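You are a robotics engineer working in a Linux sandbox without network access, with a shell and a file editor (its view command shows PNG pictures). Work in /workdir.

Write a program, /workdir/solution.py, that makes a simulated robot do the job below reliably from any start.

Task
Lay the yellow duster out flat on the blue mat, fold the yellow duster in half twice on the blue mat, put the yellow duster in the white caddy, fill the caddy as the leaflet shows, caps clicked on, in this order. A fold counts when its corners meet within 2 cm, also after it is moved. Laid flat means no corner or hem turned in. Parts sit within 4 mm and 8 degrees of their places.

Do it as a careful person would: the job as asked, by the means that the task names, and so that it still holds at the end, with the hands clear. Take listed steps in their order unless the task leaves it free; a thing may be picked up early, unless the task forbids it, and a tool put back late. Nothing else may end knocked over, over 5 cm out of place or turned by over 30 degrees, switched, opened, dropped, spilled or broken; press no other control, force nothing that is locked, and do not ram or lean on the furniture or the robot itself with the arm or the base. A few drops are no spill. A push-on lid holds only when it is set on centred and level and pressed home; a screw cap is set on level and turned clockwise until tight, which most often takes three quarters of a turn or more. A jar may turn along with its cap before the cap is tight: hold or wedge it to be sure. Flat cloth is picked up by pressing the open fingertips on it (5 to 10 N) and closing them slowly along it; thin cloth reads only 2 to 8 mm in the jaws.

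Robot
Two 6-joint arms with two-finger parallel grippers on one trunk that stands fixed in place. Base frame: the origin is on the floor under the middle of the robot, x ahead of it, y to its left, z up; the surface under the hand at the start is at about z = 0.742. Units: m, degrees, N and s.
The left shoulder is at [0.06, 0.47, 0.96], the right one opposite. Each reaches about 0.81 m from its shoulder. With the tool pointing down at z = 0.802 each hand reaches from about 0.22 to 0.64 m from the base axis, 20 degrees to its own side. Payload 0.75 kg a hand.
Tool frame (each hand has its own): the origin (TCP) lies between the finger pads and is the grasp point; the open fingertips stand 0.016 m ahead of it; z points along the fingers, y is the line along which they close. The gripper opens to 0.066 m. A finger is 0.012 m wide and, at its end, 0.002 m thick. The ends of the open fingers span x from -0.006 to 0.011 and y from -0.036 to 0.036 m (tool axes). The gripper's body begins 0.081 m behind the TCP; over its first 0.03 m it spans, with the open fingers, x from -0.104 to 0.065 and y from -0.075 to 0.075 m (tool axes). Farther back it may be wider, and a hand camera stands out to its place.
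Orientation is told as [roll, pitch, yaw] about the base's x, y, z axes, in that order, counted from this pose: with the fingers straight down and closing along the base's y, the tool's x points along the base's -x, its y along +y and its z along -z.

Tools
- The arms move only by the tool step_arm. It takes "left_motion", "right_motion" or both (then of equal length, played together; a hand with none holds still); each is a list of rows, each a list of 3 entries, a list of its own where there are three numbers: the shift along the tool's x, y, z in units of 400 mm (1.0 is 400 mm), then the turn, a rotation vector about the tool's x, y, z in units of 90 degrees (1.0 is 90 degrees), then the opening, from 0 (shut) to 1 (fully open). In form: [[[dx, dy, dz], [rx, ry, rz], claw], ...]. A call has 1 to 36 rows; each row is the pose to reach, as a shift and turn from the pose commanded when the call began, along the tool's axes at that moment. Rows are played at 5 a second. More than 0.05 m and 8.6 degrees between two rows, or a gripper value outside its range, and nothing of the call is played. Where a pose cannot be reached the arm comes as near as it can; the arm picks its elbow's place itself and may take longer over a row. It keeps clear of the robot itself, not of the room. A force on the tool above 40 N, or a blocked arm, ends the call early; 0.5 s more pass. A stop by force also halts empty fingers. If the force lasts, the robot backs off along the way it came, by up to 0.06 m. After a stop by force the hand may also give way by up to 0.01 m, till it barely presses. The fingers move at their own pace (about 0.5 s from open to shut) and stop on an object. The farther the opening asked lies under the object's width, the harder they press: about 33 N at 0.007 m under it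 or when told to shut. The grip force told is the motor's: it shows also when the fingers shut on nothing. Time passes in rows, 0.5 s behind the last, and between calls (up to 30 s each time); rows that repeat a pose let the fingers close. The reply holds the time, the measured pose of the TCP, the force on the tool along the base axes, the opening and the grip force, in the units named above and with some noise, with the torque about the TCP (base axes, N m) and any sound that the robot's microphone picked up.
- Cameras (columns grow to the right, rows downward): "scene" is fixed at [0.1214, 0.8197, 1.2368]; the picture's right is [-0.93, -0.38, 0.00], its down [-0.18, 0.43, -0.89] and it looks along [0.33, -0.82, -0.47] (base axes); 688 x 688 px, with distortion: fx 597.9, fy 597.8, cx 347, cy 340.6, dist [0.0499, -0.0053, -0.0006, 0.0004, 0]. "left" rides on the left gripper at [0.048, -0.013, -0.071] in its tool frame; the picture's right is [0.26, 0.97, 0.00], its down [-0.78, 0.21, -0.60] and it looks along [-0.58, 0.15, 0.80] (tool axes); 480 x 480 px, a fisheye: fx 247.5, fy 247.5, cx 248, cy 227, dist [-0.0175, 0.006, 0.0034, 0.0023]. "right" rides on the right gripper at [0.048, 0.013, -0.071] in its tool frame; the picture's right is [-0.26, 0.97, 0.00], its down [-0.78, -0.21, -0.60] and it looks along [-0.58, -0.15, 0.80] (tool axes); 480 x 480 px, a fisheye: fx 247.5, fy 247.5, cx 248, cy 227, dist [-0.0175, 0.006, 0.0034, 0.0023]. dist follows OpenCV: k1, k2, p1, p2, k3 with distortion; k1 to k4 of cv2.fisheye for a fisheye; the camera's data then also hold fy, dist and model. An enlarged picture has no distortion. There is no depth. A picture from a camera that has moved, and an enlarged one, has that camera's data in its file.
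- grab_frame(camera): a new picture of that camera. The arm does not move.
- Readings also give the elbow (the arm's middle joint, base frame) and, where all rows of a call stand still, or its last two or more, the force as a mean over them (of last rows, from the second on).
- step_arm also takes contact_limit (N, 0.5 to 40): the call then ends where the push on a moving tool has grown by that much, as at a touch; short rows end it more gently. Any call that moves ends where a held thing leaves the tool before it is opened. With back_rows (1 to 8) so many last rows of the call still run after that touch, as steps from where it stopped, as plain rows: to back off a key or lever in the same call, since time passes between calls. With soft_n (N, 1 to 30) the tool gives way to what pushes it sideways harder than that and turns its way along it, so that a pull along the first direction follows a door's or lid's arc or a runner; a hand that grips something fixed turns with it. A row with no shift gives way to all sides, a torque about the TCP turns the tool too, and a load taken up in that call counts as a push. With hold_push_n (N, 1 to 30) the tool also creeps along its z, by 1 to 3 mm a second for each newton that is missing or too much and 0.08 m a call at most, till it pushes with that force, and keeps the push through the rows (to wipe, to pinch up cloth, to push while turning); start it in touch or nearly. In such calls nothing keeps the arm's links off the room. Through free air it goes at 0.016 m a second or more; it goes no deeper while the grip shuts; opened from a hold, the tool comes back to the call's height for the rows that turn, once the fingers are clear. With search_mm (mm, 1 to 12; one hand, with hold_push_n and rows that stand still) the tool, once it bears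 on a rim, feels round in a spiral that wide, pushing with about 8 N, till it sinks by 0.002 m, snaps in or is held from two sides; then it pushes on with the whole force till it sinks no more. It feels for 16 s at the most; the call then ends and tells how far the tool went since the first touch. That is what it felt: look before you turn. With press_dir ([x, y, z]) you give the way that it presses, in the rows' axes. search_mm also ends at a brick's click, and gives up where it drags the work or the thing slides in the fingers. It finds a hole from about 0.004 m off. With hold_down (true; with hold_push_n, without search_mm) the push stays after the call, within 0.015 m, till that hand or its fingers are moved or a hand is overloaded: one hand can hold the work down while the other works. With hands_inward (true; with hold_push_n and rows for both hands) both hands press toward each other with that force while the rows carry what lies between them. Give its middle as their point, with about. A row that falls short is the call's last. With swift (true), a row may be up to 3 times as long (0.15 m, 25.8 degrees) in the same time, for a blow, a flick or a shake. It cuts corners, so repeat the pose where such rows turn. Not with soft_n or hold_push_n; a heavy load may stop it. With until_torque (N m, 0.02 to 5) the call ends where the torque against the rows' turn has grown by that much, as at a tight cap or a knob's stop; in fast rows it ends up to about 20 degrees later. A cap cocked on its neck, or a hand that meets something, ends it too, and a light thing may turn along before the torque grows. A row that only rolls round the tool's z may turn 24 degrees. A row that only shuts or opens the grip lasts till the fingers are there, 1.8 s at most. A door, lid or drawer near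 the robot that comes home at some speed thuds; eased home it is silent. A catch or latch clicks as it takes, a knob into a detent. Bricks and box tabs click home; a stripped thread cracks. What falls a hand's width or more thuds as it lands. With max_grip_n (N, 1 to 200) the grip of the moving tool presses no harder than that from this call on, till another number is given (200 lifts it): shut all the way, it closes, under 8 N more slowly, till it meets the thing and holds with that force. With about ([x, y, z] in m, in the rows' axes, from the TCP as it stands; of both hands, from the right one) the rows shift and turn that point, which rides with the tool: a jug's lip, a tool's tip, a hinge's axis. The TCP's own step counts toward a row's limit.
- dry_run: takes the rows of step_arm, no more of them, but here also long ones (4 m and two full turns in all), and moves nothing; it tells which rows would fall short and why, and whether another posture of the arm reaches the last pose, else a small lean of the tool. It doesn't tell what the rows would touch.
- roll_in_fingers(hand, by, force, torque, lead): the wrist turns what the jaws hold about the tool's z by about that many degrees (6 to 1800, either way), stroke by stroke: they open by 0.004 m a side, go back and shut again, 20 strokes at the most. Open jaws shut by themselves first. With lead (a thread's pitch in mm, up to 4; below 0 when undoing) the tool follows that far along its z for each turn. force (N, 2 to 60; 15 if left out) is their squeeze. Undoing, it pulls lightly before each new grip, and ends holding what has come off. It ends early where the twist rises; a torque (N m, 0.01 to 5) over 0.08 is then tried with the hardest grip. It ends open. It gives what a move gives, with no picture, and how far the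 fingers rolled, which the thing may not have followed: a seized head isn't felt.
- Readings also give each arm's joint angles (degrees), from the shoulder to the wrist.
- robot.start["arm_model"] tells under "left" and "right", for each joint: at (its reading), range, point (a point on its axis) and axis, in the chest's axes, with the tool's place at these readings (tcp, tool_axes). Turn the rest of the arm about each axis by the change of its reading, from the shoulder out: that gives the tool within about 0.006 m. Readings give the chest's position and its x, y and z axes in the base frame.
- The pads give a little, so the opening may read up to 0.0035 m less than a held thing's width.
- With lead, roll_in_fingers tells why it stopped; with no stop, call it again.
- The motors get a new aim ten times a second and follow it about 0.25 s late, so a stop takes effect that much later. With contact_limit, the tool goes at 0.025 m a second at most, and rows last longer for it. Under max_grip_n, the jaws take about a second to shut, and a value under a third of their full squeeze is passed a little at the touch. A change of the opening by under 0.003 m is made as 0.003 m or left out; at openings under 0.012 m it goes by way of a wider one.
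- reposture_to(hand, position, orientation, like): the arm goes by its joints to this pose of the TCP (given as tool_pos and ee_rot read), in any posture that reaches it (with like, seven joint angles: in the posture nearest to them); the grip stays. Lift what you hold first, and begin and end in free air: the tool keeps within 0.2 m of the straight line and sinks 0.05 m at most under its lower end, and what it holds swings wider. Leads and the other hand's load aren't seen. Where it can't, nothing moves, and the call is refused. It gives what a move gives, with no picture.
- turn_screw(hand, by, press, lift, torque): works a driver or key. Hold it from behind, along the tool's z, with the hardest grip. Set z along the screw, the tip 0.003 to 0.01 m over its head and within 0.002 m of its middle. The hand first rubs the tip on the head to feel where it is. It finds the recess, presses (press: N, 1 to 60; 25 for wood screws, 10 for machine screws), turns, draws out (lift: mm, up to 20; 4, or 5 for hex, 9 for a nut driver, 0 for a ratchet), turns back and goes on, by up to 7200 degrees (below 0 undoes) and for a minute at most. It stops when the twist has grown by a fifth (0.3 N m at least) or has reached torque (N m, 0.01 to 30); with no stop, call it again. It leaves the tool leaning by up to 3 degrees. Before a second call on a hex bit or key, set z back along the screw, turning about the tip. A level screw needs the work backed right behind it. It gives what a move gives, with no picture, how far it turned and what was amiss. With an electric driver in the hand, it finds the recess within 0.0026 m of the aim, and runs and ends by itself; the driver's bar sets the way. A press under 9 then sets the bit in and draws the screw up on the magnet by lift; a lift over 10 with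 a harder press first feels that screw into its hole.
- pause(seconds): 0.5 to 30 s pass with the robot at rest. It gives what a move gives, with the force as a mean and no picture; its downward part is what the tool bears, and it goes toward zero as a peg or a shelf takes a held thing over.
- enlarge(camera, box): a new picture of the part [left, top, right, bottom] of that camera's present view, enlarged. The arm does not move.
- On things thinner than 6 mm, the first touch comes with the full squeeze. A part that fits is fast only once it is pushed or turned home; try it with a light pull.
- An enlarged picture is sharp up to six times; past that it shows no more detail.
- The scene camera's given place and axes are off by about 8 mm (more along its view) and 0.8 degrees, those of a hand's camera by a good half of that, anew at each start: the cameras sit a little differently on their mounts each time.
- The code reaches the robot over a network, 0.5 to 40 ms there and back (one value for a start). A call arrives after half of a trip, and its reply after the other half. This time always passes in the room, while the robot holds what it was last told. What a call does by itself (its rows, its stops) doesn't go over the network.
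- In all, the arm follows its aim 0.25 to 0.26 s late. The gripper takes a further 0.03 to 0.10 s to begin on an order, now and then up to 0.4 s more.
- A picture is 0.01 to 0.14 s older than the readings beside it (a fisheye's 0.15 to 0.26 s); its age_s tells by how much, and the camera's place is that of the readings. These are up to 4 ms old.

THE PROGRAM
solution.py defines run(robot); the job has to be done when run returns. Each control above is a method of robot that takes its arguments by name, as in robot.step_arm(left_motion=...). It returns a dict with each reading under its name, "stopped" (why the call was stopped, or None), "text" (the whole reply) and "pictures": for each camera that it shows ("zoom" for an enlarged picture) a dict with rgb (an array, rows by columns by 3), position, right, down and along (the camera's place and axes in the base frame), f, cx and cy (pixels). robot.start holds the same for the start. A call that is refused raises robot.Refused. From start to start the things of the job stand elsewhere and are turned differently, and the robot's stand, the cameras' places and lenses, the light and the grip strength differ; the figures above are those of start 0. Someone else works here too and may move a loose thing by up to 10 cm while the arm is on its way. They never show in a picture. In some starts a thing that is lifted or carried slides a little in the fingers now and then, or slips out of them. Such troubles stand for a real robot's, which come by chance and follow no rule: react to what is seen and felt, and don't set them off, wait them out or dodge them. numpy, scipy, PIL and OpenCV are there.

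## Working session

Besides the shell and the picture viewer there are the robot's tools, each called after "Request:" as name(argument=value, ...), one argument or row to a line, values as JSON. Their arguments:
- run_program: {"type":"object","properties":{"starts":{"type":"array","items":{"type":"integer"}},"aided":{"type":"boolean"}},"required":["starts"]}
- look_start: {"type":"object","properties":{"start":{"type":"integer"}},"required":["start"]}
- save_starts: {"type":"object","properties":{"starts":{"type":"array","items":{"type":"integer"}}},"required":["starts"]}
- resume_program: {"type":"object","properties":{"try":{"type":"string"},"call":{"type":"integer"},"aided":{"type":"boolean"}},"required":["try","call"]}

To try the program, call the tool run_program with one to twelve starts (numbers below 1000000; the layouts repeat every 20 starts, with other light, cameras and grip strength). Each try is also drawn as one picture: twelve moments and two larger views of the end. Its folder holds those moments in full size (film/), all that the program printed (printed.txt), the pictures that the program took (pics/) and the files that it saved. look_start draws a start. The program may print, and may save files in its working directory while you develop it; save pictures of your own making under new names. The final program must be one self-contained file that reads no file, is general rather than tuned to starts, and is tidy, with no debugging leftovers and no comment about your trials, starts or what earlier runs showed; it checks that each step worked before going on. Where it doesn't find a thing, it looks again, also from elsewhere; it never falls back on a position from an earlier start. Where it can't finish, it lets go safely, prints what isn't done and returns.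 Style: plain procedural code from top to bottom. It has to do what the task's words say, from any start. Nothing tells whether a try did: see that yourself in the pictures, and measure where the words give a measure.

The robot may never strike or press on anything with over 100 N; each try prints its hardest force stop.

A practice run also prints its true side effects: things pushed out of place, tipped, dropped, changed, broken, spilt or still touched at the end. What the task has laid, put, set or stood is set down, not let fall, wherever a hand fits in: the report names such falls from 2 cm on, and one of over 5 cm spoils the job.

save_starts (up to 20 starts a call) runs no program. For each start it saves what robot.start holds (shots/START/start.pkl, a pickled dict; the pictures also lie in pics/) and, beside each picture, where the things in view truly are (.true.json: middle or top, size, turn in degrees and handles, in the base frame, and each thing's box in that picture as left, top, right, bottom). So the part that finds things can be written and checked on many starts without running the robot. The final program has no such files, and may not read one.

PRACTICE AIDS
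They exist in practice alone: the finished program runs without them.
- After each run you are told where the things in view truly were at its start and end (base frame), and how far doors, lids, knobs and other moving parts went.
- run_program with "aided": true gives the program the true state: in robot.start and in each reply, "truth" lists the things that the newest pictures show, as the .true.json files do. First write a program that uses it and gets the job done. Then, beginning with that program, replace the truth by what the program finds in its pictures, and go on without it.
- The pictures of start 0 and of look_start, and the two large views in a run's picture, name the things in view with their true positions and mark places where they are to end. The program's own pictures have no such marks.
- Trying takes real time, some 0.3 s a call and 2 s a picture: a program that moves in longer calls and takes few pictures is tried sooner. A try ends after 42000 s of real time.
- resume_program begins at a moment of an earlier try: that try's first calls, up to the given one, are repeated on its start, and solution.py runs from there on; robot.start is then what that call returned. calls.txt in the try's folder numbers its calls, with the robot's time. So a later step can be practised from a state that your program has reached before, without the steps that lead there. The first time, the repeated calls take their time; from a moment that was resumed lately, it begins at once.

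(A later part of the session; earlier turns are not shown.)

View /workdir/v/a.png

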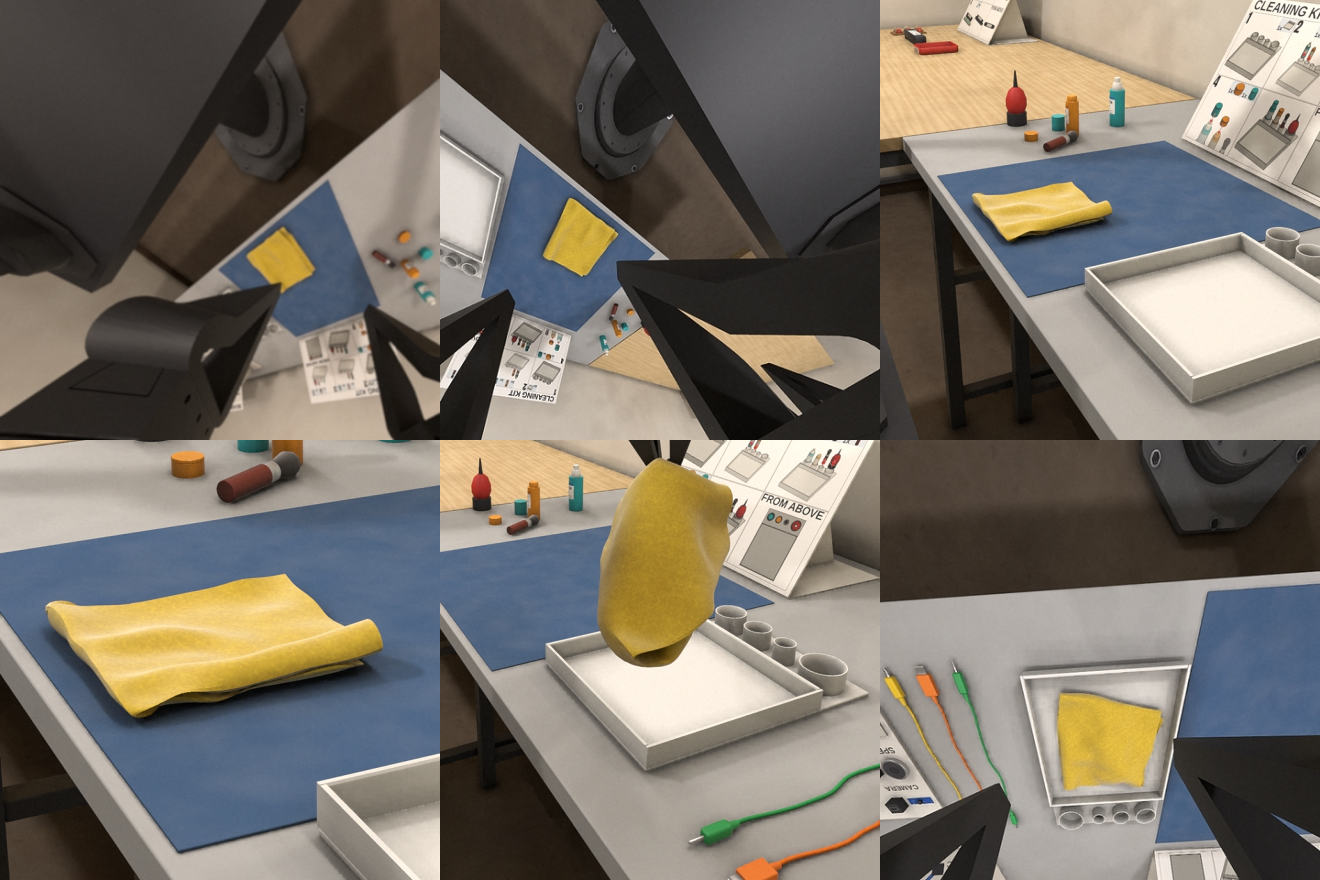

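```bash
cd /workdir && wc -l src/*.py dev/*.py && cat src/a_head.py src/b_kin.py src/c_motion.py
```

```text
    30 src/a_head.py
   162 src/b_kin.py
   201 src/c_motion.py
   143 src/d_camera.py
   149 src/e_calib.py
   101 src/f_clear.py
   126 src/g_clothsee.py
   224 src/h_clothdo.py
    41 src/i_unfold.py
   103 src/j_fold.py
   283 src/k_partsee.py
   459 src/l_partdo.py
    18 dev/an1.py
     7 dev/an10.py
    20 dev/an11.py
     8 dev/an12.py
    14 dev/an13.py
    26 dev/an14.py
    16 dev/an15.py
    10 dev/an16.py
     6 dev/an17.py
    34 dev/an2.py
    22 dev/an3.py
    19 dev/an4.py
    71 dev/an5.py
    71 dev/an6.py
    11 dev/an7.py
    17 dev/an8.py
    16 dev/an9.py
    60 dev/cam0.py
   117 dev/devtools.py
    40 dev/e10.py
    36 dev/e2.py
    29 dev/e3.py
    21 dev/e4.py
    50 dev/e5.py
    52 dev/e6.py
    13 dev/e7.py
    25 dev/e8.py
    10 dev/e9.py
     6 dev/ed.py
    42 dev/kin0.py
    75 dev/lib0.py
    11 dev/m1.py
     6 dev/m2.py
     9 dev/m3.py
    18 dev/m4.py
    19 dev/m5.py
    33 dev/m6.py
    15 dev/m7.py
    11 dev/m8.py
    19 dev/m9.py
    37 dev/mock.py
    10 dev/p1.py
    17 dev/p2.py
     8 dev/p3.py
    18 dev/p4.py
    39 dev/p5.py
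     8 dev/p6.py
    12 dev/p7.py
    13 dev/p8.py
     9 dev/pm.py
  2139 dev/sol.py
    11 dev/t1.py
    24 dev/t2.py
    13 dev/t3.py
    26 dev/t4.py
    33 dev/t5.py
    15 dev/t6.py
    15 dev/t7.py
    10 dev/t8.py
     8 dev/t9.py
  5590 total
"""Lay out and fold the duster, put it in the caddy, then stand the cleaning kit in the caddy's wells.

Lengths are in metres and angles in degrees unless a name says otherwise. All poses are true poses in
the base frame: the motion layer makes up for joint offsets, sag and friction.
"""
import cv2
import numpy as np
from scipy import ndimage
from scipy.optimize import least_squares
from scipy.spatial.transform import Rotation

HANDS = ("left", "right")
SIDE = {"left": 1, "right": -1}
OTHER = {"left": "right", "right": "left"}
UP = np.array([0.0, 0.0, 1.0])

MAT_Z = 0.742
TABLE_Z = 0.740
MAT_HALF = np.array([0.2193, 0.2143])

JAW = 0.066
TIP = np.array([0.0025, 0.0, 0.016])     # middle of the fingertips, tool frame

S = {}                                   # everything that is learnt while the program runs


class GiveUp(Exception):
    """A step cannot be finished."""


# ---------------------------------------------------------------- geometry and kinematics

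DOWN = np.diag([-1.0, 1.0, -1.0])
FLANGE = np.array([[0.0, 0.0, 1.0], [0.0, 1.0, 0.0], [-1.0, 0.0, 0.0]])
SOFTNESS = np.radians([0, 0.15, 0.165, 0, 0.5, 0])      # how far the joints that bear weight give to a newton metre
ARM_SPAN = 0.592                         # farthest shoulder-to-wrist distance that is used


def rotvec(v):
    return cv2.Rodrigues(np.asarray(v, float))[0]


def rotlog(R):
    return Rotation.from_matrix(R).as_rotvec()


def turn_z(deg):
    return rotvec([0, 0, np.radians(deg)])


def unit(v):
    v = np.asarray(v, float)
    return v / (np.linalg.norm(v, axis=-1, keepdims=True) + 1e-12)


def norm(v):
    return np.linalg.norm(v, axis=-1)


def wrap(deg, period=360):
    return (deg + period / 2) % period - period / 2


def angle_of(v):
    return np.degrees(np.arctan2(v[1], v[0]))


def direction(deg):
    return np.array([np.cos(np.radians(deg)), np.sin(np.radians(deg))])


def at_height(xy, z):
    return np.array([xy[0], xy[1], z])


def facing(heading, tilt=0.0, twist=0.0):
    """Tool axes with the fingers leaning by tilt toward heading; without twist they close level, across it."""
    return turn_z(heading) @ rotvec([0, -np.radians(tilt), 0]) @ turn_z(twist) @ DOWN


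def bearing(hand, p):
    return angle_of(np.asarray(p)[:2] - S["shoulder"][hand][:2])


def forward(hand, q):
    """TCP, tool axes and the joints' axes and points for six joint angles (radians)."""
    s = -SIDE[hand]
    shoulder = S["shoulder"][hand]
    R1 = rotvec([0, 0, s * q[0]])
    R2 = R1 @ rotvec([0, q[1], 0])
    R3 = R2 @ rotvec([0, q[2] - np.pi / 2, 0])
    R5 = R3 @ rotvec([s * q[3], 0, 0]) @ rotvec([0, q[4], 0])
    elbow = shoulder + R2 @ [0.06, 0, 0.3]
    wrist = elbow + 0.3 * R3[:, 0]
    R = R5 @ rotvec([s * q[5], 0, 0]) @ FLANGE
    return wrist + 0.2 * R[:, 2], R, (R1[:, 1], R5[:, 1], elbow, wrist)


def inverse(hand, p, R, near=None):
    """Joint angles (radians) for a tool pose, in the wrist posture nearest to near."""
    s = -SIDE[hand]
    w = p - 0.2 * R[:, 2] - S["shoulder"][hand]
    yaw, out, d = np.arctan2(w[1], w[0]), np.hypot(w[0], w[1]), norm(w)
    upper, lower, crank = np.hypot(0.06, 0.3), 0.3, np.arctan2(0.06, 0.3)
    at_shoulder = np.arccos(np.clip((upper ** 2 + d ** 2 - lower ** 2) / (2 * upper * d), -1, 1))
    at_elbow = np.arccos(np.clip((upper ** 2 + lower ** 2 - d ** 2) / (2 * upper * lower), -1, 1))
    q2, q3 = np.arctan2(out, w[2]) - at_shoulder - crank, np.pi - at_elbow + crank
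    M = (rotvec([0, 0, yaw]) @ rotvec([0, q2 + q3 - np.pi / 2, 0])).T @ R @ FLANGE.T
    roll, pitch = np.arctan2(M[1, 0], -M[2, 0]), np.arccos(np.clip(M[0, 0], -1, 1))
    twist = np.arctan2(M[0, 1], M[0, 2])
    both = wrap(np.array([[s * yaw, q2, q3, s * roll, pitch, s * twist],
                          [s * yaw, q2, q3, s * roll + np.pi, -pitch, s * twist + np.pi]]), 2 * np.pi)
    return both[np.argmin(np.abs(both[:, 3] - (0 if near is None else near[3])))]


def reachable(hand, p, R, margin=0.0):
    d = norm(p - 0.2 * R[:, 2] - S["shoulder"][hand])
    q = np.degrees(inverse(hand, p, R))
    return (0.16 < d < ARM_SPAN - margin and q[1] - np.degrees(S["offset"][hand][1]) < 69 - 200 * margin
            and 8 < q[4] < 120 and abs(q[5]) < 165 and abs(q[3]) < 80)


def least_tilt(hand, points, heading, most=45, margin=0.012, least=0):
    """The smallest lean toward heading with which the hand reaches all the points, or None."""
    for tilt in np.arange(least, most + 0.1, 2.5):
        if all(reachable(hand, p, facing(heading, tilt), margin) for p in points):
            return tilt
    return None


def pressed(hand, goal, force):
    """The pose to aim at so that the soft arm bears straight down on goal with a force."""
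    q = inverse(hand, *goal[:2])
    p, _, (hinge, wrist_hinge, elbow, wrist) = forward(hand, q)
    for joint, axis, point in ((1, hinge, S["shoulder"][hand]), (2, hinge, elbow), (4, wrist_hinge, wrist)):
        q[joint] -= force * SOFTNESS[joint] * np.cross(axis, p - point)[2]
    return (*forward(hand, q)[:2], goal[2])


def sag(hand, q):
    """How far gravity pulls each joint off its command (radians)."""
    p, R, (hinge, wrist_hinge, elbow, wrist) = forward(hand, q)
    shoulder = S["shoulder"][hand]
    loads = [(7.8, (shoulder + elbow) / 2), (6.9, (elbow + wrist) / 2), (8.8, wrist + 0.07 * R[:, 2] - 0.01 * R[:, 0])]

    def torque(axis, point, first):
        return sum(w * (axis[1] * (c - point)[0] - axis[0] * (c - point)[1]) for w, c in loads[first:])

    return SOFTNESS * [0, torque(hinge, shoulder, 0), torque(hinge, elbow, 1), 0, torque(wrist_hinge, wrist, 2), 0]


def hand_balls(p, R, opening):
    """Balls (x, y, z, radius) that fill out a hand."""
    half = opening / 2
    local = np.array([[0.002, half + 0.003, 0.008, 0.009], [0.002, half + 0.009, -0.012, 0.014], [0.0, half + 0.016, -0.036, 0.021],
                      [0.0, half + 0.018, -0.064, 0.024], [0.0, 0.05, -0.10, 0.032]])
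    local = np.vstack([local, local * [1, -1, 1, 1],
                       [[0.05, 0, -0.082, 0.026], [0, 0, -0.105, 0.04], [0, 0, -0.15, 0.04], [0, 0, -0.2, 0.04],
                        [-0.05, 0, -0.135, 0.025], [-0.088, 0, -0.122, 0.036]]])
    return np.c_[p + local[:, :3] @ R.T, local[:, 3]]


def finger_points(p, R, opening):
    """Points along the edges of the slim ends of the two fingers."""
    tip = np.array([[0.008, 0, 0.016], [0.008, 0.003, 0.016], [-0.004, 0, 0.016], [-0.004, 0.003, 0.016]])
    knee = np.array([[0.012, 0, -0.014], [0.012, 0.023, -0.014], [-0.015, 0, -0.014], [-0.015, 0.012, -0.014]])
    finger = np.linspace(tip, knee, 6).reshape(-1, 3) + [0, opening / 2, 0]
    return p + np.vstack([finger, finger * [1, -1, 1]]) @ R.T


def fine_balls(p, R, opening):
    """Like hand_balls, with the ends of the fingers traced closely."""
    points, balls = finger_points(p, R, opening), hand_balls(p, R, opening)
    return np.vstack([np.c_[points, np.zeros(len(points))], balls[balls[:, 3] > 0.02]])


def arm_balls(hand, p, R, opening):
    elbow, wrist = forward(hand, inverse(hand, p, R))[2][2:]
    return np.vstack([hand_balls(p, R, opening), np.c_[np.linspace(elbow, wrist, 7), np.full(7, 0.04)]])


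def gap(balls, others):
    """The least distance between two sets of balls."""
    if not len(others):
        return 1.0
    return (norm(balls[:, None, :3] - others[None, :, :3]) - balls[:, None, 3] - others[None, :, 3]).min()


def arms_gap(left, right):
    return gap(arm_balls("left", *left), arm_balls("right", *right))


# ---------------------------------------------------------------- motion

FRICTION = np.radians([0.28, 0.27, 0.48, 0.14, 0.14, 0.34])     # how far a moving joint trails its command, without load


def begin(robot):
    start = robot.start
    chest = np.array(start["chest position"])
    S.clear()
    S.update(robot=robot, shoulder={}, offset={}, mount={}, mount_read={}, command={}, aim={}, lead={},
             joints={}, lens=start["pictures"], gain={}, scene_fix=np.zeros(6), parts={}, tables={}, adrift=set(), clicks=0)
    S.update({"last seen": {}, "stowed": set(), "side shift": np.zeros(3)})
    for hand in HANDS:
        S["shoulder"][hand] = np.round(chest, 2) + [0.06, 0.47 * SIDE[hand], 0]
        S["offset"][hand] = np.zeros(6)
        S["lead"][hand] = np.zeros(6)
    take_readings(start)
    for hand in HANDS:
        p, R = read_pose(hand)
        picture = start["pictures"][hand]
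        S["mount_read"][hand] = (R.T @ (picture["position"] - p), R.T @ camera_axes(picture))
        S["mount"][hand] = np.zeros(6)
        S["aim"][hand] = (p, R, min(start[hand + "_grip_width"], JAW))
        lose_track(hand)


def read_pose(hand):
    reply = S["reply"]
    R = Rotation.from_euler("xyz", reply[hand + "_ee_rot"], degrees=True).as_matrix() @ DOWN
    return np.array(reply[hand + "_tool_pos"]), R


def take_readings(reply):
    S["reply"] = reply
    S["clicks"] += any(sound in str(reply.get("heard")) for sound in ("click", "snap"))
    for hand in HANDS:
        told = np.radians(np.delete(reply[hand + "_joint angles"], 2))
        S["joints"][hand] = inverse(hand, *read_pose(hand), told)


def pose(hand):
    """Where the TCP truly is, and its axes."""
    return forward(hand, S["joints"][hand] + S["offset"][hand])[:2]


def width(hand):
    return S["reply"][hand + "_grip_width"]


def tcp_for(tips, R):
    """The TCP that puts the middle of the fingertips at tips."""
    return np.asarray(tips, float) - R @ TIP


def friction(hand, q):
    return FRICTION + [0, 0.5, 0, 0, 0, 0] * np.abs(sag(hand, q))


def command_for(hand, q):
    """The pose to command so that the motors come to the angles q."""
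    return forward(hand, q - sag(hand, q) + friction(hand, q) * S["lead"][hand])[:2]


def lose_track(hand, opening=None):
    """After a move that the robot ended or steered by itself, go on from where the hand is."""
    S["aim"][hand] = (*pose(hand), S["aim"][hand][2] if opening is None else opening)
    S["lead"][hand] = np.zeros(6)
    S["command"][hand] = command_for(hand, S["joints"][hand])
    S["adrift"].add(hand)


def find_track(hand):
    """In free air, command a pose outright, so that the commanded pose is known again and the wrist is not flipped."""
    q = inverse(hand, *read_pose(hand))
    p, R = command_for(hand, q)
    try:
        reply = S["robot"].reposture_to(hand=hand, position=p.tolist(), like=np.insert(np.degrees(q), 2, 0).tolist(),
                                        orientation=Rotation.from_matrix(R @ DOWN).as_euler("xyz", degrees=True).tolist())
    except S["robot"].Refused:
        return
    take_readings(reply)
    S["command"][hand] = (p, R)
    S["adrift"].discard(hand)


def send(rows, **options):
    """Play commanded poses (position, axes, opening), as many for each hand. Returns why it stopped, or None."""
    count = len(next(iter(rows.values())))
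    size = int(np.ceil(count / np.ceil(count / 36)))
    for first in range(0, count, size):
        motions = {}
        for hand, poses in rows.items():
            p0, R0 = S["command"][hand]
            motions[hand + "_motion"] = [
                [(R0.T @ (p - p0) / 0.4).tolist(), (rotlog(R0.T @ R) / (np.pi / 2)).tolist(),
                 float(np.clip(opening / JAW, 0, 1))] for p, R, opening in poses[first:first + size]]
        reply = S["robot"].step_arm(**motions, **options)
        take_readings(reply)
        stopped = reply["stopped"] or ("out of reach" if "out of reach" in reply["text"] else None)
        for hand, poses in rows.items():
            S["command"][hand] = poses[first:first + size][-1][:2]
            if stopped or "hold_push_n" in options:
                lose_track(hand, poses[first:first + size][-1][2])
        if stopped:
            return stopped
    return None


def follow(paths, hold=0, **options):
    """Move through true poses, one a row, and then rest for hold rows."""
    rows = {}
    for hand, path in paths.items():
        before = inverse(hand, *S["aim"][hand][:2], S["joints"][hand])
        rows[hand] = []
        for p, R, opening in path:
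            q = inverse(hand, p, R, before)
            lead = S["lead"][hand]
            extra = (lead - np.clip(lead, -1, 1)) * np.exp(-np.abs(q - before).max() / np.radians(12))
            S["lead"][hand] = np.clip(lead + (q - before) / np.radians(0.12), np.minimum(extra, 0) - 1, np.maximum(extra, 0) + 1)
            rows[hand].append((*command_for(hand, q - S["offset"][hand]), opening))
            before = q
        S["aim"][hand] = path[-1]
    rows = split_long_rows(rows, 3 if options.get("swift") else 1)
    return send({hand: r + [r[-1]] * hold for hand, r in rows.items()}, **options)


def blend(a, b, t):
    return a[0] + (b[0] - a[0]) * t, a[1] @ rotvec(rotlog(a[1].T @ b[1]) * t), a[2] + (b[2] - a[2]) * t


def stride(a, b, step, turn):
    return max(norm(b[0] - a[0]) / step, np.degrees(norm(rotlog(a[1].T @ b[1]))) / turn)


def split_long_rows(rows, scale):
    last = {hand: (*S["command"][hand], r[0][2]) for hand, r in rows.items()}
    out = {hand: [] for hand in rows}
    for i in range(len(next(iter(rows.values())))):
        parts = int(max(stride(last[h], rows[h][i], 0.0495 * scale, 8.5 * scale) for h in rows)) + 1
        for hand in rows:
            out[hand] += [blend(last[hand], rows[hand][i], k / parts) for k in range(1, parts + 1)]
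            last[hand] = rows[hand][i]
    return out


def move(goals, step=0.042, turn=7.2, hold=0, **options):
    """Move hands along straight lines through waypoints (position, axes, opening); None keeps a value."""
    ways = {}
    for hand, points in goals.items():
        ways[hand] = [S["aim"][hand]]
        for point in points if isinstance(points, list) else [points]:
            point = tuple(point) + (None,) * (3 - len(point))
            ways[hand].append(tuple(old if new is None else new for old, new in zip(ways[hand][-1], point)))
    legs = max(len(way) for way in ways.values()) - 1
    for way in ways.values():
        way += [way[-1]] * (legs + 1 - len(way))
    lengths = [max(max(stride(w[i], w[i + 1], step, turn), abs(w[i + 1][2] - w[i][2]) / 0.03, 1e-3)
                   for w in ways.values()) for i in range(legs)]
    ends = np.cumsum([0] + lengths)
    count = int(np.ceil(ends[-1] + (1.0 if ends[-1] > 1 else 0)))
    pace = np.minimum(1, np.minimum(np.arange(count) + 0.7, (count - np.arange(count) - 0.5) / 1.3))
    marks = np.interp(np.cumsum(pace) / pace.sum() * ends[-1], ends, np.arange(legs + 1))
    paths = {hand: [blend(way[min(int(m), legs - 1)], way[min(int(m), legs - 1) + 1], m - min(int(m), legs - 1))
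                    for m in marks] for hand, way in ways.items()}
    return follow(paths, hold, **options)


def set_jaws(openings, rows=1, hold=0, **options):
    """Open or shut the fingers over so many rows while the arms hold their commands."""
    poses = {}
    for hand, opening in openings.items():
        p, R, before = S["aim"][hand]
        poses[hand] = [(*S["command"][hand], o) for o in list(np.linspace(before, opening, rows + 1)[1:]) + [opening] * hold]
        S["aim"][hand] = (p, R, opening)
    return send(poses, **options)


def miss(hand):
    """From where the TCP is to where it should be."""
    return S["aim"][hand][0] - pose(hand)[0]


def settle(hands, tolerance=0.001, tries=3, slack=0.0):
    """Take out what sag and friction have left of the error, in free air. The height may stay off by slack."""
    for _ in range(tries):
        rows = {}
        for hand in hands:
            p, R, opening = S["aim"][hand]
            p = p - np.clip(miss(hand)[2], -slack, slack) * UP
            if norm(p - pose(hand)[0]) < tolerance and norm(rotlog(R.T @ pose(hand)[1])) < np.radians(1):
                continue
            now = S["joints"][hand]
            q = inverse(hand, p, R, now) - S["offset"][hand]
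            lead = (inverse(hand, *S["command"][hand], now) + sag(hand, now) - now) / friction(hand, now)
            way = np.sign(q - now) * (np.abs(q - now) > np.radians(0.07))
            S["lead"][hand] = np.where(way == 0, 0.8 * lead, way * np.clip(way * lead, 0.85, 3))
            rows[hand] = [(*command_for(hand, q), opening)]
        if not rows:
            return
        send(split_long_rows(rows, 1))
```

```bash
cd /workdir && cat src/d_camera.py src/e_calib.py src/f_clear.py
```

```text
# ---------------------------------------------------------------- cameras


def camera_axes(picture):
    u, _, v = np.linalg.svd(np.array([picture["right"], picture["down"], picture["along"]]).T)
    return u @ v


def place_view(view):
    """Give a view the true place and axes of its camera."""
    name = view["camera"]
    if name == "scene":
        view["p"] = view["position"] + S["scene_fix"][:3]
        view["R"] = rotvec(S["scene_fix"][3:]) @ camera_axes(view)
    else:
        view["tool"] = forward(name, view["q"] + S["offset"][name])[:2]
        p, R = mount_pose(name, S["mount"][name])
        view["p"], view["R"] = view["tool"][0] + view["tool"][1] @ p, view["tool"][1] @ R
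    return view


def mount_pose(hand, fix):
    p, R = S["mount_read"][hand]
    return p + fix[:3], rotvec(fix[3:]) @ R


def look(camera, around=None):
    """A new picture with its camera's true pose; with points given, the part that shows them, enlarged."""
    side = size = S["lens"][camera]["rgb"].shape[0]
    if around is not None:
        pixels = np.clip(project(place_view(dict(S["lens"][camera], camera=camera, q=S["joints"].get(camera))), around), 0, size)
        side = np.clip(np.ptp(pixels, axis=0).max(), size / 6, size)
    if side < 0.75 * size:
        corner = np.clip((pixels.min(0) + pixels.max(0) - side) / 2, 0, size - side)
        picture = S["robot"].enlarge(camera=camera, box=[int(b) for b in np.r_[corner, corner + side]])["pictures"]["zoom"]
    else:
        picture = S["robot"].grab_frame(camera=camera)["pictures"][camera]
    view = dict(picture, camera=camera, hands=[(*pose(hand), width(hand)) for hand in HANDS])
    if camera != "scene":
        p, R = S["mount_read"][camera]
        tool_axes = camera_axes(view) @ R.T
        view["q"] = inverse(camera, view["position"] - tool_axes @ p, tool_axes, S["joints"][camera])
    return place_view(view)


def camera_rays(view, pixels):
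    """Unit rays in the camera's own axes."""
    d = (np.asarray(pixels, float).reshape(-1, 2) - [view["cx"], view["cy"]]) / [view["f"], view.get("fy", view["f"])]
    if view.get("model") == "fisheye":
        k, r = view["dist"], np.maximum(norm(d), 1e-9)
        t = r
        for _ in range(8):
            t = r / (1 + t ** 2 * (k[0] + t ** 2 * (k[1] + t ** 2 * (k[2] + t ** 2 * k[3]))))
        return np.c_[d * (np.sin(t) / r)[:, None], np.cos(t)]
    if "dist" in view and len(d):
        d = cv2.undistortPoints(d[:, None], np.eye(3), np.asarray(view["dist"], float))[:, 0]
    return unit(np.c_[d, np.ones(len(d))])


def camera_pixels(view, X):
    """Pixels of points given in the camera's own axes."""
    if view.get("model") == "fisheye":
        k, r = view["dist"], np.maximum(np.hypot(X[..., 0], X[..., 1]), 1e-9)
        t = np.minimum(np.arctan2(r, X[..., 2]), 1.5)
        s = t * (1 + t ** 2 * (k[0] + t ** 2 * (k[1] + t ** 2 * (k[2] + t ** 2 * k[3])))) / r
        x, y = X[..., 0] * s, X[..., 1] * s
    else:
        depth = np.maximum(X[..., 2], 1e-3)
        x, y = np.clip(X[..., 0] / depth, -2, 2), np.clip(X[..., 1] / depth, -2, 2)
        if "dist" in view:
            k, r2 = view["dist"], x * x + y * y
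            s = 1 + r2 * (k[0] + r2 * (k[1] + r2 * k[4]))
            x, y = x * s + 2 * k[2] * x * y + k[3] * (r2 + 2 * x * x), y * s + k[2] * (r2 + 2 * y * y) + 2 * k[3] * x * y
    return np.stack([x * view["f"] + view["cx"], y * view.get("fy", view["f"]) + view["cy"]], -1)


def project(view, points):
    return camera_pixels(view, (np.asarray(points, float) - view["p"]) @ view["R"])


def rays(view, pixels):
    return camera_rays(view, pixels) @ view["R"].T


def on_plane(view, pixels, z):
    d = rays(view, pixels)
    return view["p"] + d * ((z - view["p"][2]) / np.minimum(d[:, 2], -1e-3))[:, None]


def sample(image, pixels, outside=0):
    """Values of an image at an (n, m, 2) array of pixels."""
    pixels = pixels.astype(np.float32)
    return cv2.remap(image, pixels[..., 0], pixels[..., 1], cv2.INTER_LINEAR, borderValue=(outside,) * 3)


def hsv(view):
    """Hue in degrees, saturation from 0 to 1 and value, with the table white-balanced to grey 160."""
    if "hsv" not in view:
        rgb = cv2.GaussianBlur(view["rgb"].astype(np.float32), (0, 0), 0.8) * np.float32(S["gain"].get(view["camera"], 1))
        view["hsv"] = cv2.split(cv2.cvtColor(rgb, cv2.COLOR_RGB2HSV))
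    return view["hsv"]


def finger_mask(view):
    """Where a picture shows fingers."""
    mask = np.zeros(view["rgb"].shape[:2], np.uint8)
    for tool in view["hands"]:
        for finger in np.split(finger_points(*tool), 2):
            if (((finger - view["p"]) @ view["R"])[:, 2] > 0.01).all():
                cv2.fillConvexPoly(mask, cv2.convexHull(np.clip(project(view, finger), -2000, 2000).astype(np.int32)), 1)
    return mask > 0


def disc(radius):
    return cv2.getStructuringElement(cv2.MORPH_ELLIPSE, (2 * radius + 1, 2 * radius + 1))


def tidy(mask, radius=1):
    return cv2.morphologyEx(mask.astype(np.uint8), cv2.MORPH_OPEN, disc(radius)) > 0


def grow(mask, radius):
    return cv2.dilate(mask.astype(np.uint8), disc(radius)) > 0


def mat_mask(view):
    h, s, v = hsv(view)
    return tidy((h > 196) & (h < 244) & (s > 0.27) & (v > 45))


def balance_white(views):
    """Take each camera's colour cast from the grey table round the mat."""
    greys = {}
    for view in views:
        mat, (h, s, v) = mat_mask(view), hsv(view)
        if mat.sum() > 1000:
            ring = grow(mat, 8) & ~grow(mat, 3) & (s < 0.25) & (v > np.median(v[mat]))
            greys.setdefault(view["camera"], []).append(view["rgb"][ring])
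    for camera, pixels in greys.items():
        if len(np.vstack(pixels)) > 200:
            S["gain"][camera] = 160 / np.median(np.vstack(pixels), axis=0)
    for view in views:
        del view["hsv"]


# ---------------------------------------------------------------- calibration on the mat's edges and the fingers

FINGER_EDGES = np.array([[[7.53, 2.14, 16.08], [11.29, 23.25, -14.0]],      # outline of a finger, from its pad (mm)
                         [[7.53, 1.21, 16.08], [-3.01, 1.21, 16.08]],
                         [[-3.01, 1.21, 16.08], [-17.84, 5.47, -24.0]]]) / 1000

# Offset from the mat's middle (outward to the hand's own side), height, heading off the arm's line, tilt, twist.
CALIBRATION_POSES = [(-0.13, 0.14, 1.05, 0, 5, 0), (-0.05, 0.16, 0.98, -15, 15, -50), (-0.06, 0.13, 0.91, 15, 25, -10),
                     (-0.14, 0.13, 0.92, 0, 0, 45), (-0.12, 0.20, 1.02, -20, 20, 85), (-0.16, 0.15, 1.06, 20, -12, 20),
                     (-0.10, 0.13, 0.95, 10, 35, 30)]


def mat_border(view):
    """Sub-pixel points of the mat's outline: those against the table, and those against something dark."""
    mask = mat_mask(view)
    outlines = [c[:, 0] for c in cv2.findContours(mask.astype(np.uint8), cv2.RETR_EXTERNAL, cv2.CHAIN_APPROX_NONE)[0] if cv2.contourArea(c) > 600]
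    if not outlines:
        return np.zeros((0, 2)), np.zeros((0, 2))
    points = np.vstack(outlines)[::2]
    gy, gx = np.gradient(cv2.GaussianBlur(mask.astype(np.float32), (0, 0), 2.5))
    outward = -unit(np.c_[gx[points[:, 1], points[:, 0]], gy[points[:, 1], points[:, 0]]])
    steps = np.arange(-4, 4.6, 0.5)
    profile = sample(view["rgb"].astype(np.float32), points[:, None] + outward[:, None] * steps[:, None])
    inner, outer = profile[:, :2].mean(1), profile[:, -2:].mean(1)
    found = []
    for channel, keep in ((0, (outer[:, 0] > inner[:, 0] + 35) & (np.ptp(outer, axis=1) < 0.25 * outer.max(1))),
                          (2, outer[:, 2] < 0.6 * inner[:, 2])):
        share = np.clip((profile[keep, :, channel] - inner[keep, channel, None]) / (outer - inner)[keep, channel, None], 0, 1)
        found.append(points[keep] + outward[keep] * (steps[-1] + 0.25 - share.sum(1) * 0.5)[:, None])
    return found


def mat_corners(mat, inset=0.0):
    signs = np.array([[-1, -1], [1, -1], [1, 1], [-1, 1]])
    return np.c_[mat[:2] + (signs * (MAT_HALF - inset)) @ turn_z(mat[2])[:2, :2].T, np.full(4, MAT_Z)]


def off_segments(directions, starts, ends):
    """Signed angle from each ray to the nearest of some segments, all as seen from the origin."""
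    a, b = unit(starts), unit(ends)
    n = unit(np.cross(a, b))
    across = directions @ n.T
    beyond = np.maximum(0, np.maximum(-directions @ np.cross(n, a).T, directions @ np.cross(n, b).T))
    gap = np.hypot(across, beyond)
    pick = np.arange(len(gap)), gap.argmin(1)
    return gap[pick] * np.sign(across[pick])


def off_mat(view, mat):
    corners = mat_corners(mat) - view["p"]
    return off_segments(view["border"] @ view["R"].T, corners, np.roll(corners, -1, 0)) * 250


def finger_edges(opening):
    edges = FINGER_EDGES + [0, opening / 2, 0]
    return np.concatenate([edges, edges * [1, -1, 1]])


def off_fingers(hand, directions):
    p, R = mount_pose(hand, S["mount"][hand])
    edges = finger_edges(JAW) - p
    return off_segments(directions @ R.T, edges[:, 0], edges[:, 1]) * 250


def thin_out(points, most):
    return points[::int(np.ceil(max(len(points), 1) / most))]


def find_mat(views):
    """The mat's middle and turn, roughly, from cameras that are not calibrated yet."""
    blue = np.vstack([on_plane(v, thin_out(np.argwhere(mat_mask(v))[:, ::-1], 3000), MAT_Z) for v in views])
    blue = blue[(blue[:, 0] > 0.15) & (blue[:, 0] < 0.95) & (np.abs(blue[:, 1]) < 0.5)]
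    if len(blue) < 300:
        return None
    return np.r_[np.percentile(blue[:, :2], [2, 98], axis=0).mean(0), 0.0]


def fit_calibration(views):
    """Fit joint offsets, camera mounts and the mat's place. Returns the share of the mat's edge points that fit."""
    fingers = {hand: [np.zeros((0, 3))] for hand in HANDS}
    for view in views:
        table_side, dark_side = mat_border(view)
        view["border"] = camera_rays(view, thin_out(table_side, 90))
        if view["camera"] in HANDS:
            seen = camera_rays(view, dark_side)
            p, R = S["mount_read"][view["camera"]]
            tips = unit(np.array([[0.003, JAW / 2, 0.016], [0.003, -JAW / 2, 0.016]]) - p) @ R
            fingers[view["camera"]].append(seen[(seen @ tips.T).max(1) > np.cos(0.27)])
    fingers = {hand: thin_out(np.vstack(f), 150) for hand, f in fingers.items()}
    arm_spread = [0.02] * 6 + [0.005] * 3 + [0.006] * 3
    spread = np.array(arm_spread * 2 + [0.007] * 3 + [0.01] * 3 + [0.05, 0.05, 1.0])
    guess = np.r_[np.zeros(30), S["mat"]]

    def apply(x):
        x = guess + x * spread
        for i, hand in enumerate(HANDS):
            S["offset"][hand], S["mount"][hand] = x[12 * i:12 * i + 6], x[12 * i + 6:12 * i + 12]
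        S["scene_fix"], S["mat"] = x[24:30], x[30:]
        return np.concatenate([off_mat(place_view(v), S["mat"]) for v in views])

    def errors(x, scale, finger_weight):
        e = np.concatenate([apply(x)] + [finger_weight * off_fingers(h, fingers[h]) for h in HANDS])
        return np.r_[np.sign(e) * scale * np.sqrt(np.log1p((e / scale) ** 2)), x * max(1.5, scale)]

    x = np.zeros(33)
    for scale, finger_weight in ((12, 0), (3, 0.3), (1.5, 0.7), (1, 1)):
        x = least_squares(errors, x, args=(scale, finger_weight), max_nfev=8, ftol=1e-4).x
    return np.mean(np.abs(apply(x)) < 1.5)


def rest_pose(hand):
    p = np.array([0.33, 0.40 * SIDE[hand], 1.05])
    return p, facing(bearing(hand, p)), JAW


def calibrate():
    """Learn how the arms and the cameras differ from what they report, and where the mat lies. Returns the pictures."""
    lifted = {h: [(at_height(pose(h)[0], max(pose(h)[0][2], 1.0)), None, JAW)] for h in HANDS}
    middle = np.array([0.5, 0.0, 0.0])
    for hand in HANDS:
        find_track(hand)
    views = []
    for attempt in range(3):
        for i, (dx, dy, z, swing, tilt, twist) in enumerate(CALIBRATION_POSES):
            goals = {}
            for hand in HANDS:
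                p = np.array([middle[0] + dx - 0.02 * attempt, middle[1] + SIDE[hand] * dy, z])
                R = facing(bearing(hand, p) + SIDE[hand] * swing, tilt, SIDE[hand] * twist)
                while not reachable(hand, p, R, 0.02):
                    p = p - 0.01 * at_height(direction(bearing(hand, p)), 0)
                goals[hand] = lifted.pop(hand, []) + [(p, R, JAW)]
            move(goals, hold=1)
            views += [look(hand) for hand in HANDS]
            if i == 0:
                views.append(look("scene"))
                found = find_mat(views)
                middle = middle if found is None else found
        S["mat"] = find_mat(views)
        if S["mat"] is not None and fit_calibration(views) > 0.75:
            for hand in HANDS:
                p, R, opening = S["aim"][hand]
                S["aim"][hand] = (*forward(hand, inverse(hand, p, R) + S["offset"][hand])[:2], opening)
            balance_white(views)
            return views
    raise GiveUp("the blue mat was not found")




# ---------------------------------------------------------------- keeping clear

# The parts are round. Their shapes as (height, radius), and their colours with the heights between which these show (mm).
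SHAPES = {"bottle": [(0, 15.7), (20, 15.7), (60, 15.7), (74, 15.7), (75, 15), (75, 10), (88, 10), (92, 7), (92, 6), (101, 6)],
          "tube": [(0, 12.7), (22, 12.7), (58, 12.7), (71, 12.7), (72, 12), (72, 9.6), (78.5, 9.6), (82, 8.3)],
          "brush": [(0, 8.6), (25, 8.6), (45, 8.6), (45, 7.5), (56, 7.5), (76, 10.7), (86, 7)],
          "blower": [(0, 20.7), (25, 20.7), (25, 15), (38, 20.8), (48, 21.9), (56, 21.3), (70, 17), (78, 11), (83, 4.5), (115, 1.7)],
          "bottle cap": [(0, 13.3), (29.4, 13.3), (30, 12.7)],
          "tube cap": [(0, 13.3), (14.6, 13.3), (15.2, 12.7)]}
COLOURS = {"bottle": ("teal", (0, 20), (60, 75)), "tube": ("orange", (0, 22), (58, 82)), "brush": ("red", (0, 45)),
           "blower": ("red", (25, 83)), "bottle cap": ("teal", (0, 30)), "tube cap": ("orange", (0, 16))}
PARTS = {name: (max(r for _, r in shape) / 1000, shape[-1][0] / 1000) for name, shape in SHAPES.items()}      # radius and height


def part_balls(name, place):
    radius, height = PARTS[name]
    return np.array([[*(place[0] + z * place[1]), radius + 0.002] for z in np.arange(height - 0.6 * radius, 0, -radius)])


def fixed_balls():
    """Balls along the edge of the robot's own platform, and over the face of the leaflet behind the mat."""
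    x, y = S["mat"][0] + MAT_HALF[0], S["mat"][1]
    return np.array([[0.13, across, 0.80, 0.045] for across in np.arange(-0.6, 0.61, 0.04)]
                    + [[x + 0.045 + 0.55 * z, y + across, TABLE_Z + z, 0.025] for across in np.arange(-0.16, 0.161, 0.04) for z in np.arange(0, 0.2, 0.035)])


def obstacles():
    """Balls that fill out what is fixed, the parts and the caddy's walls."""
    balls = [fixed_balls()] + [part_balls(name, place) for name, place in S["parts"].items()]
    if "caddy" in S:
        rim = caddy_point([[-0.102, 0.102], [0.165, 0.102], [0.165, -0.102], [-0.102, -0.102], [-0.102, 0.102]])
        balls.append([[p[0], p[1], 0.759, 0.012] for a, b in zip(rim, rim[1:]) for p in np.linspace(a, b, 16)])
    return np.vstack(balls)


def caddy_point(local):
    """From the caddy's own plan, whose origin is the middle of the tray, to the base frame."""
    return S["caddy"][:2] + np.asarray(local, float) @ turn_z(S["caddy"][2])[:2, :2].T


def room_gap(goal):
    return gap(hand_balls(*goal), obstacles())


def way_gap(ways):
    """The least gap between the two arms as they follow equally long lists of waypoints from where they are."""
    ways = {hand: [S["aim"][hand]] + ways.get(hand, []) for hand in HANDS}
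    legs = max(len(way) for way in ways.values()) - 1
    ways = {hand: way + [way[-1]] * (legs + 1 - len(way)) for hand, way in ways.items()}
    return min(arms_gap(*[blend(ways[hand][i], ways[hand][i + 1], t) for hand in HANDS])
               for i in range(legs) for t in (0.2, 0.4, 0.6, 0.8, 1.0))


def raised(goal, by):
    return goal[0] + by * UP, goal[1], goal[2]


def pulled_in(hand, p, R, margin=0.01):
    """The nearest point to p, toward the shoulder, that the hand reaches with these axes."""
    for _ in range(60):
        if norm(p - 0.2 * R[:, 2] - S["shoulder"][hand]) < ARM_SPAN - margin:
            break
        p = p - 0.005 * at_height(direction(bearing(hand, p)), 0)
    return p


def glide(hand, start, end):
    """Waypoints from one pose to another along which the joints move evenly, so that the wrist never straightens and flips."""
    a, b = inverse(hand, *start[:2]), inverse(hand, *end[:2])
    points = []
    for t in (0.25, 0.5, 0.75):
        straight = blend(start, end, t)
        p, R = forward(hand, a + t * (b - a))[:2]
        points.append(straight if reachable(hand, *straight[:2]) else (at_height(p, max(p[2], straight[0][2])), R, straight[2]))
    return points + [end]


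def travel(goals, hold=0):
    """Take hands to a pose, or a list of them, by way of a height that clears the table's things, and clear of each other."""
    def way(hand, back):
        rest = goals[hand] if isinstance(goals[hand], list) else [goals[hand]]
        points = []
        for p, R, opening in (S["aim"][hand], rest[0]):
            p = at_height(p, max(p[2], 0.895)) - back * at_height(direction(bearing(hand, p)), 0)
            while inverse(hand, p, R)[4] < np.radians(10) and p[2] < 1.1:
                p = p + 0.01 * UP
            points.append((pulled_in(hand, p, R, 0), R, opening))
        return points[:1] + glide(hand, *points) + rest

    for attempt in range(2):
        for hand in S["adrift"] & set(goals):
            move({hand: way(hand, 0)[0]})
            find_track(hand)
        for back in (0.0, 0.06, 0.12, 0.18):
            ways = {hand: way(hand, back) for hand in goals}
            if way_gap(ways) > 0.012:
                break
        if not move(ways, hold=hold):
            return
```

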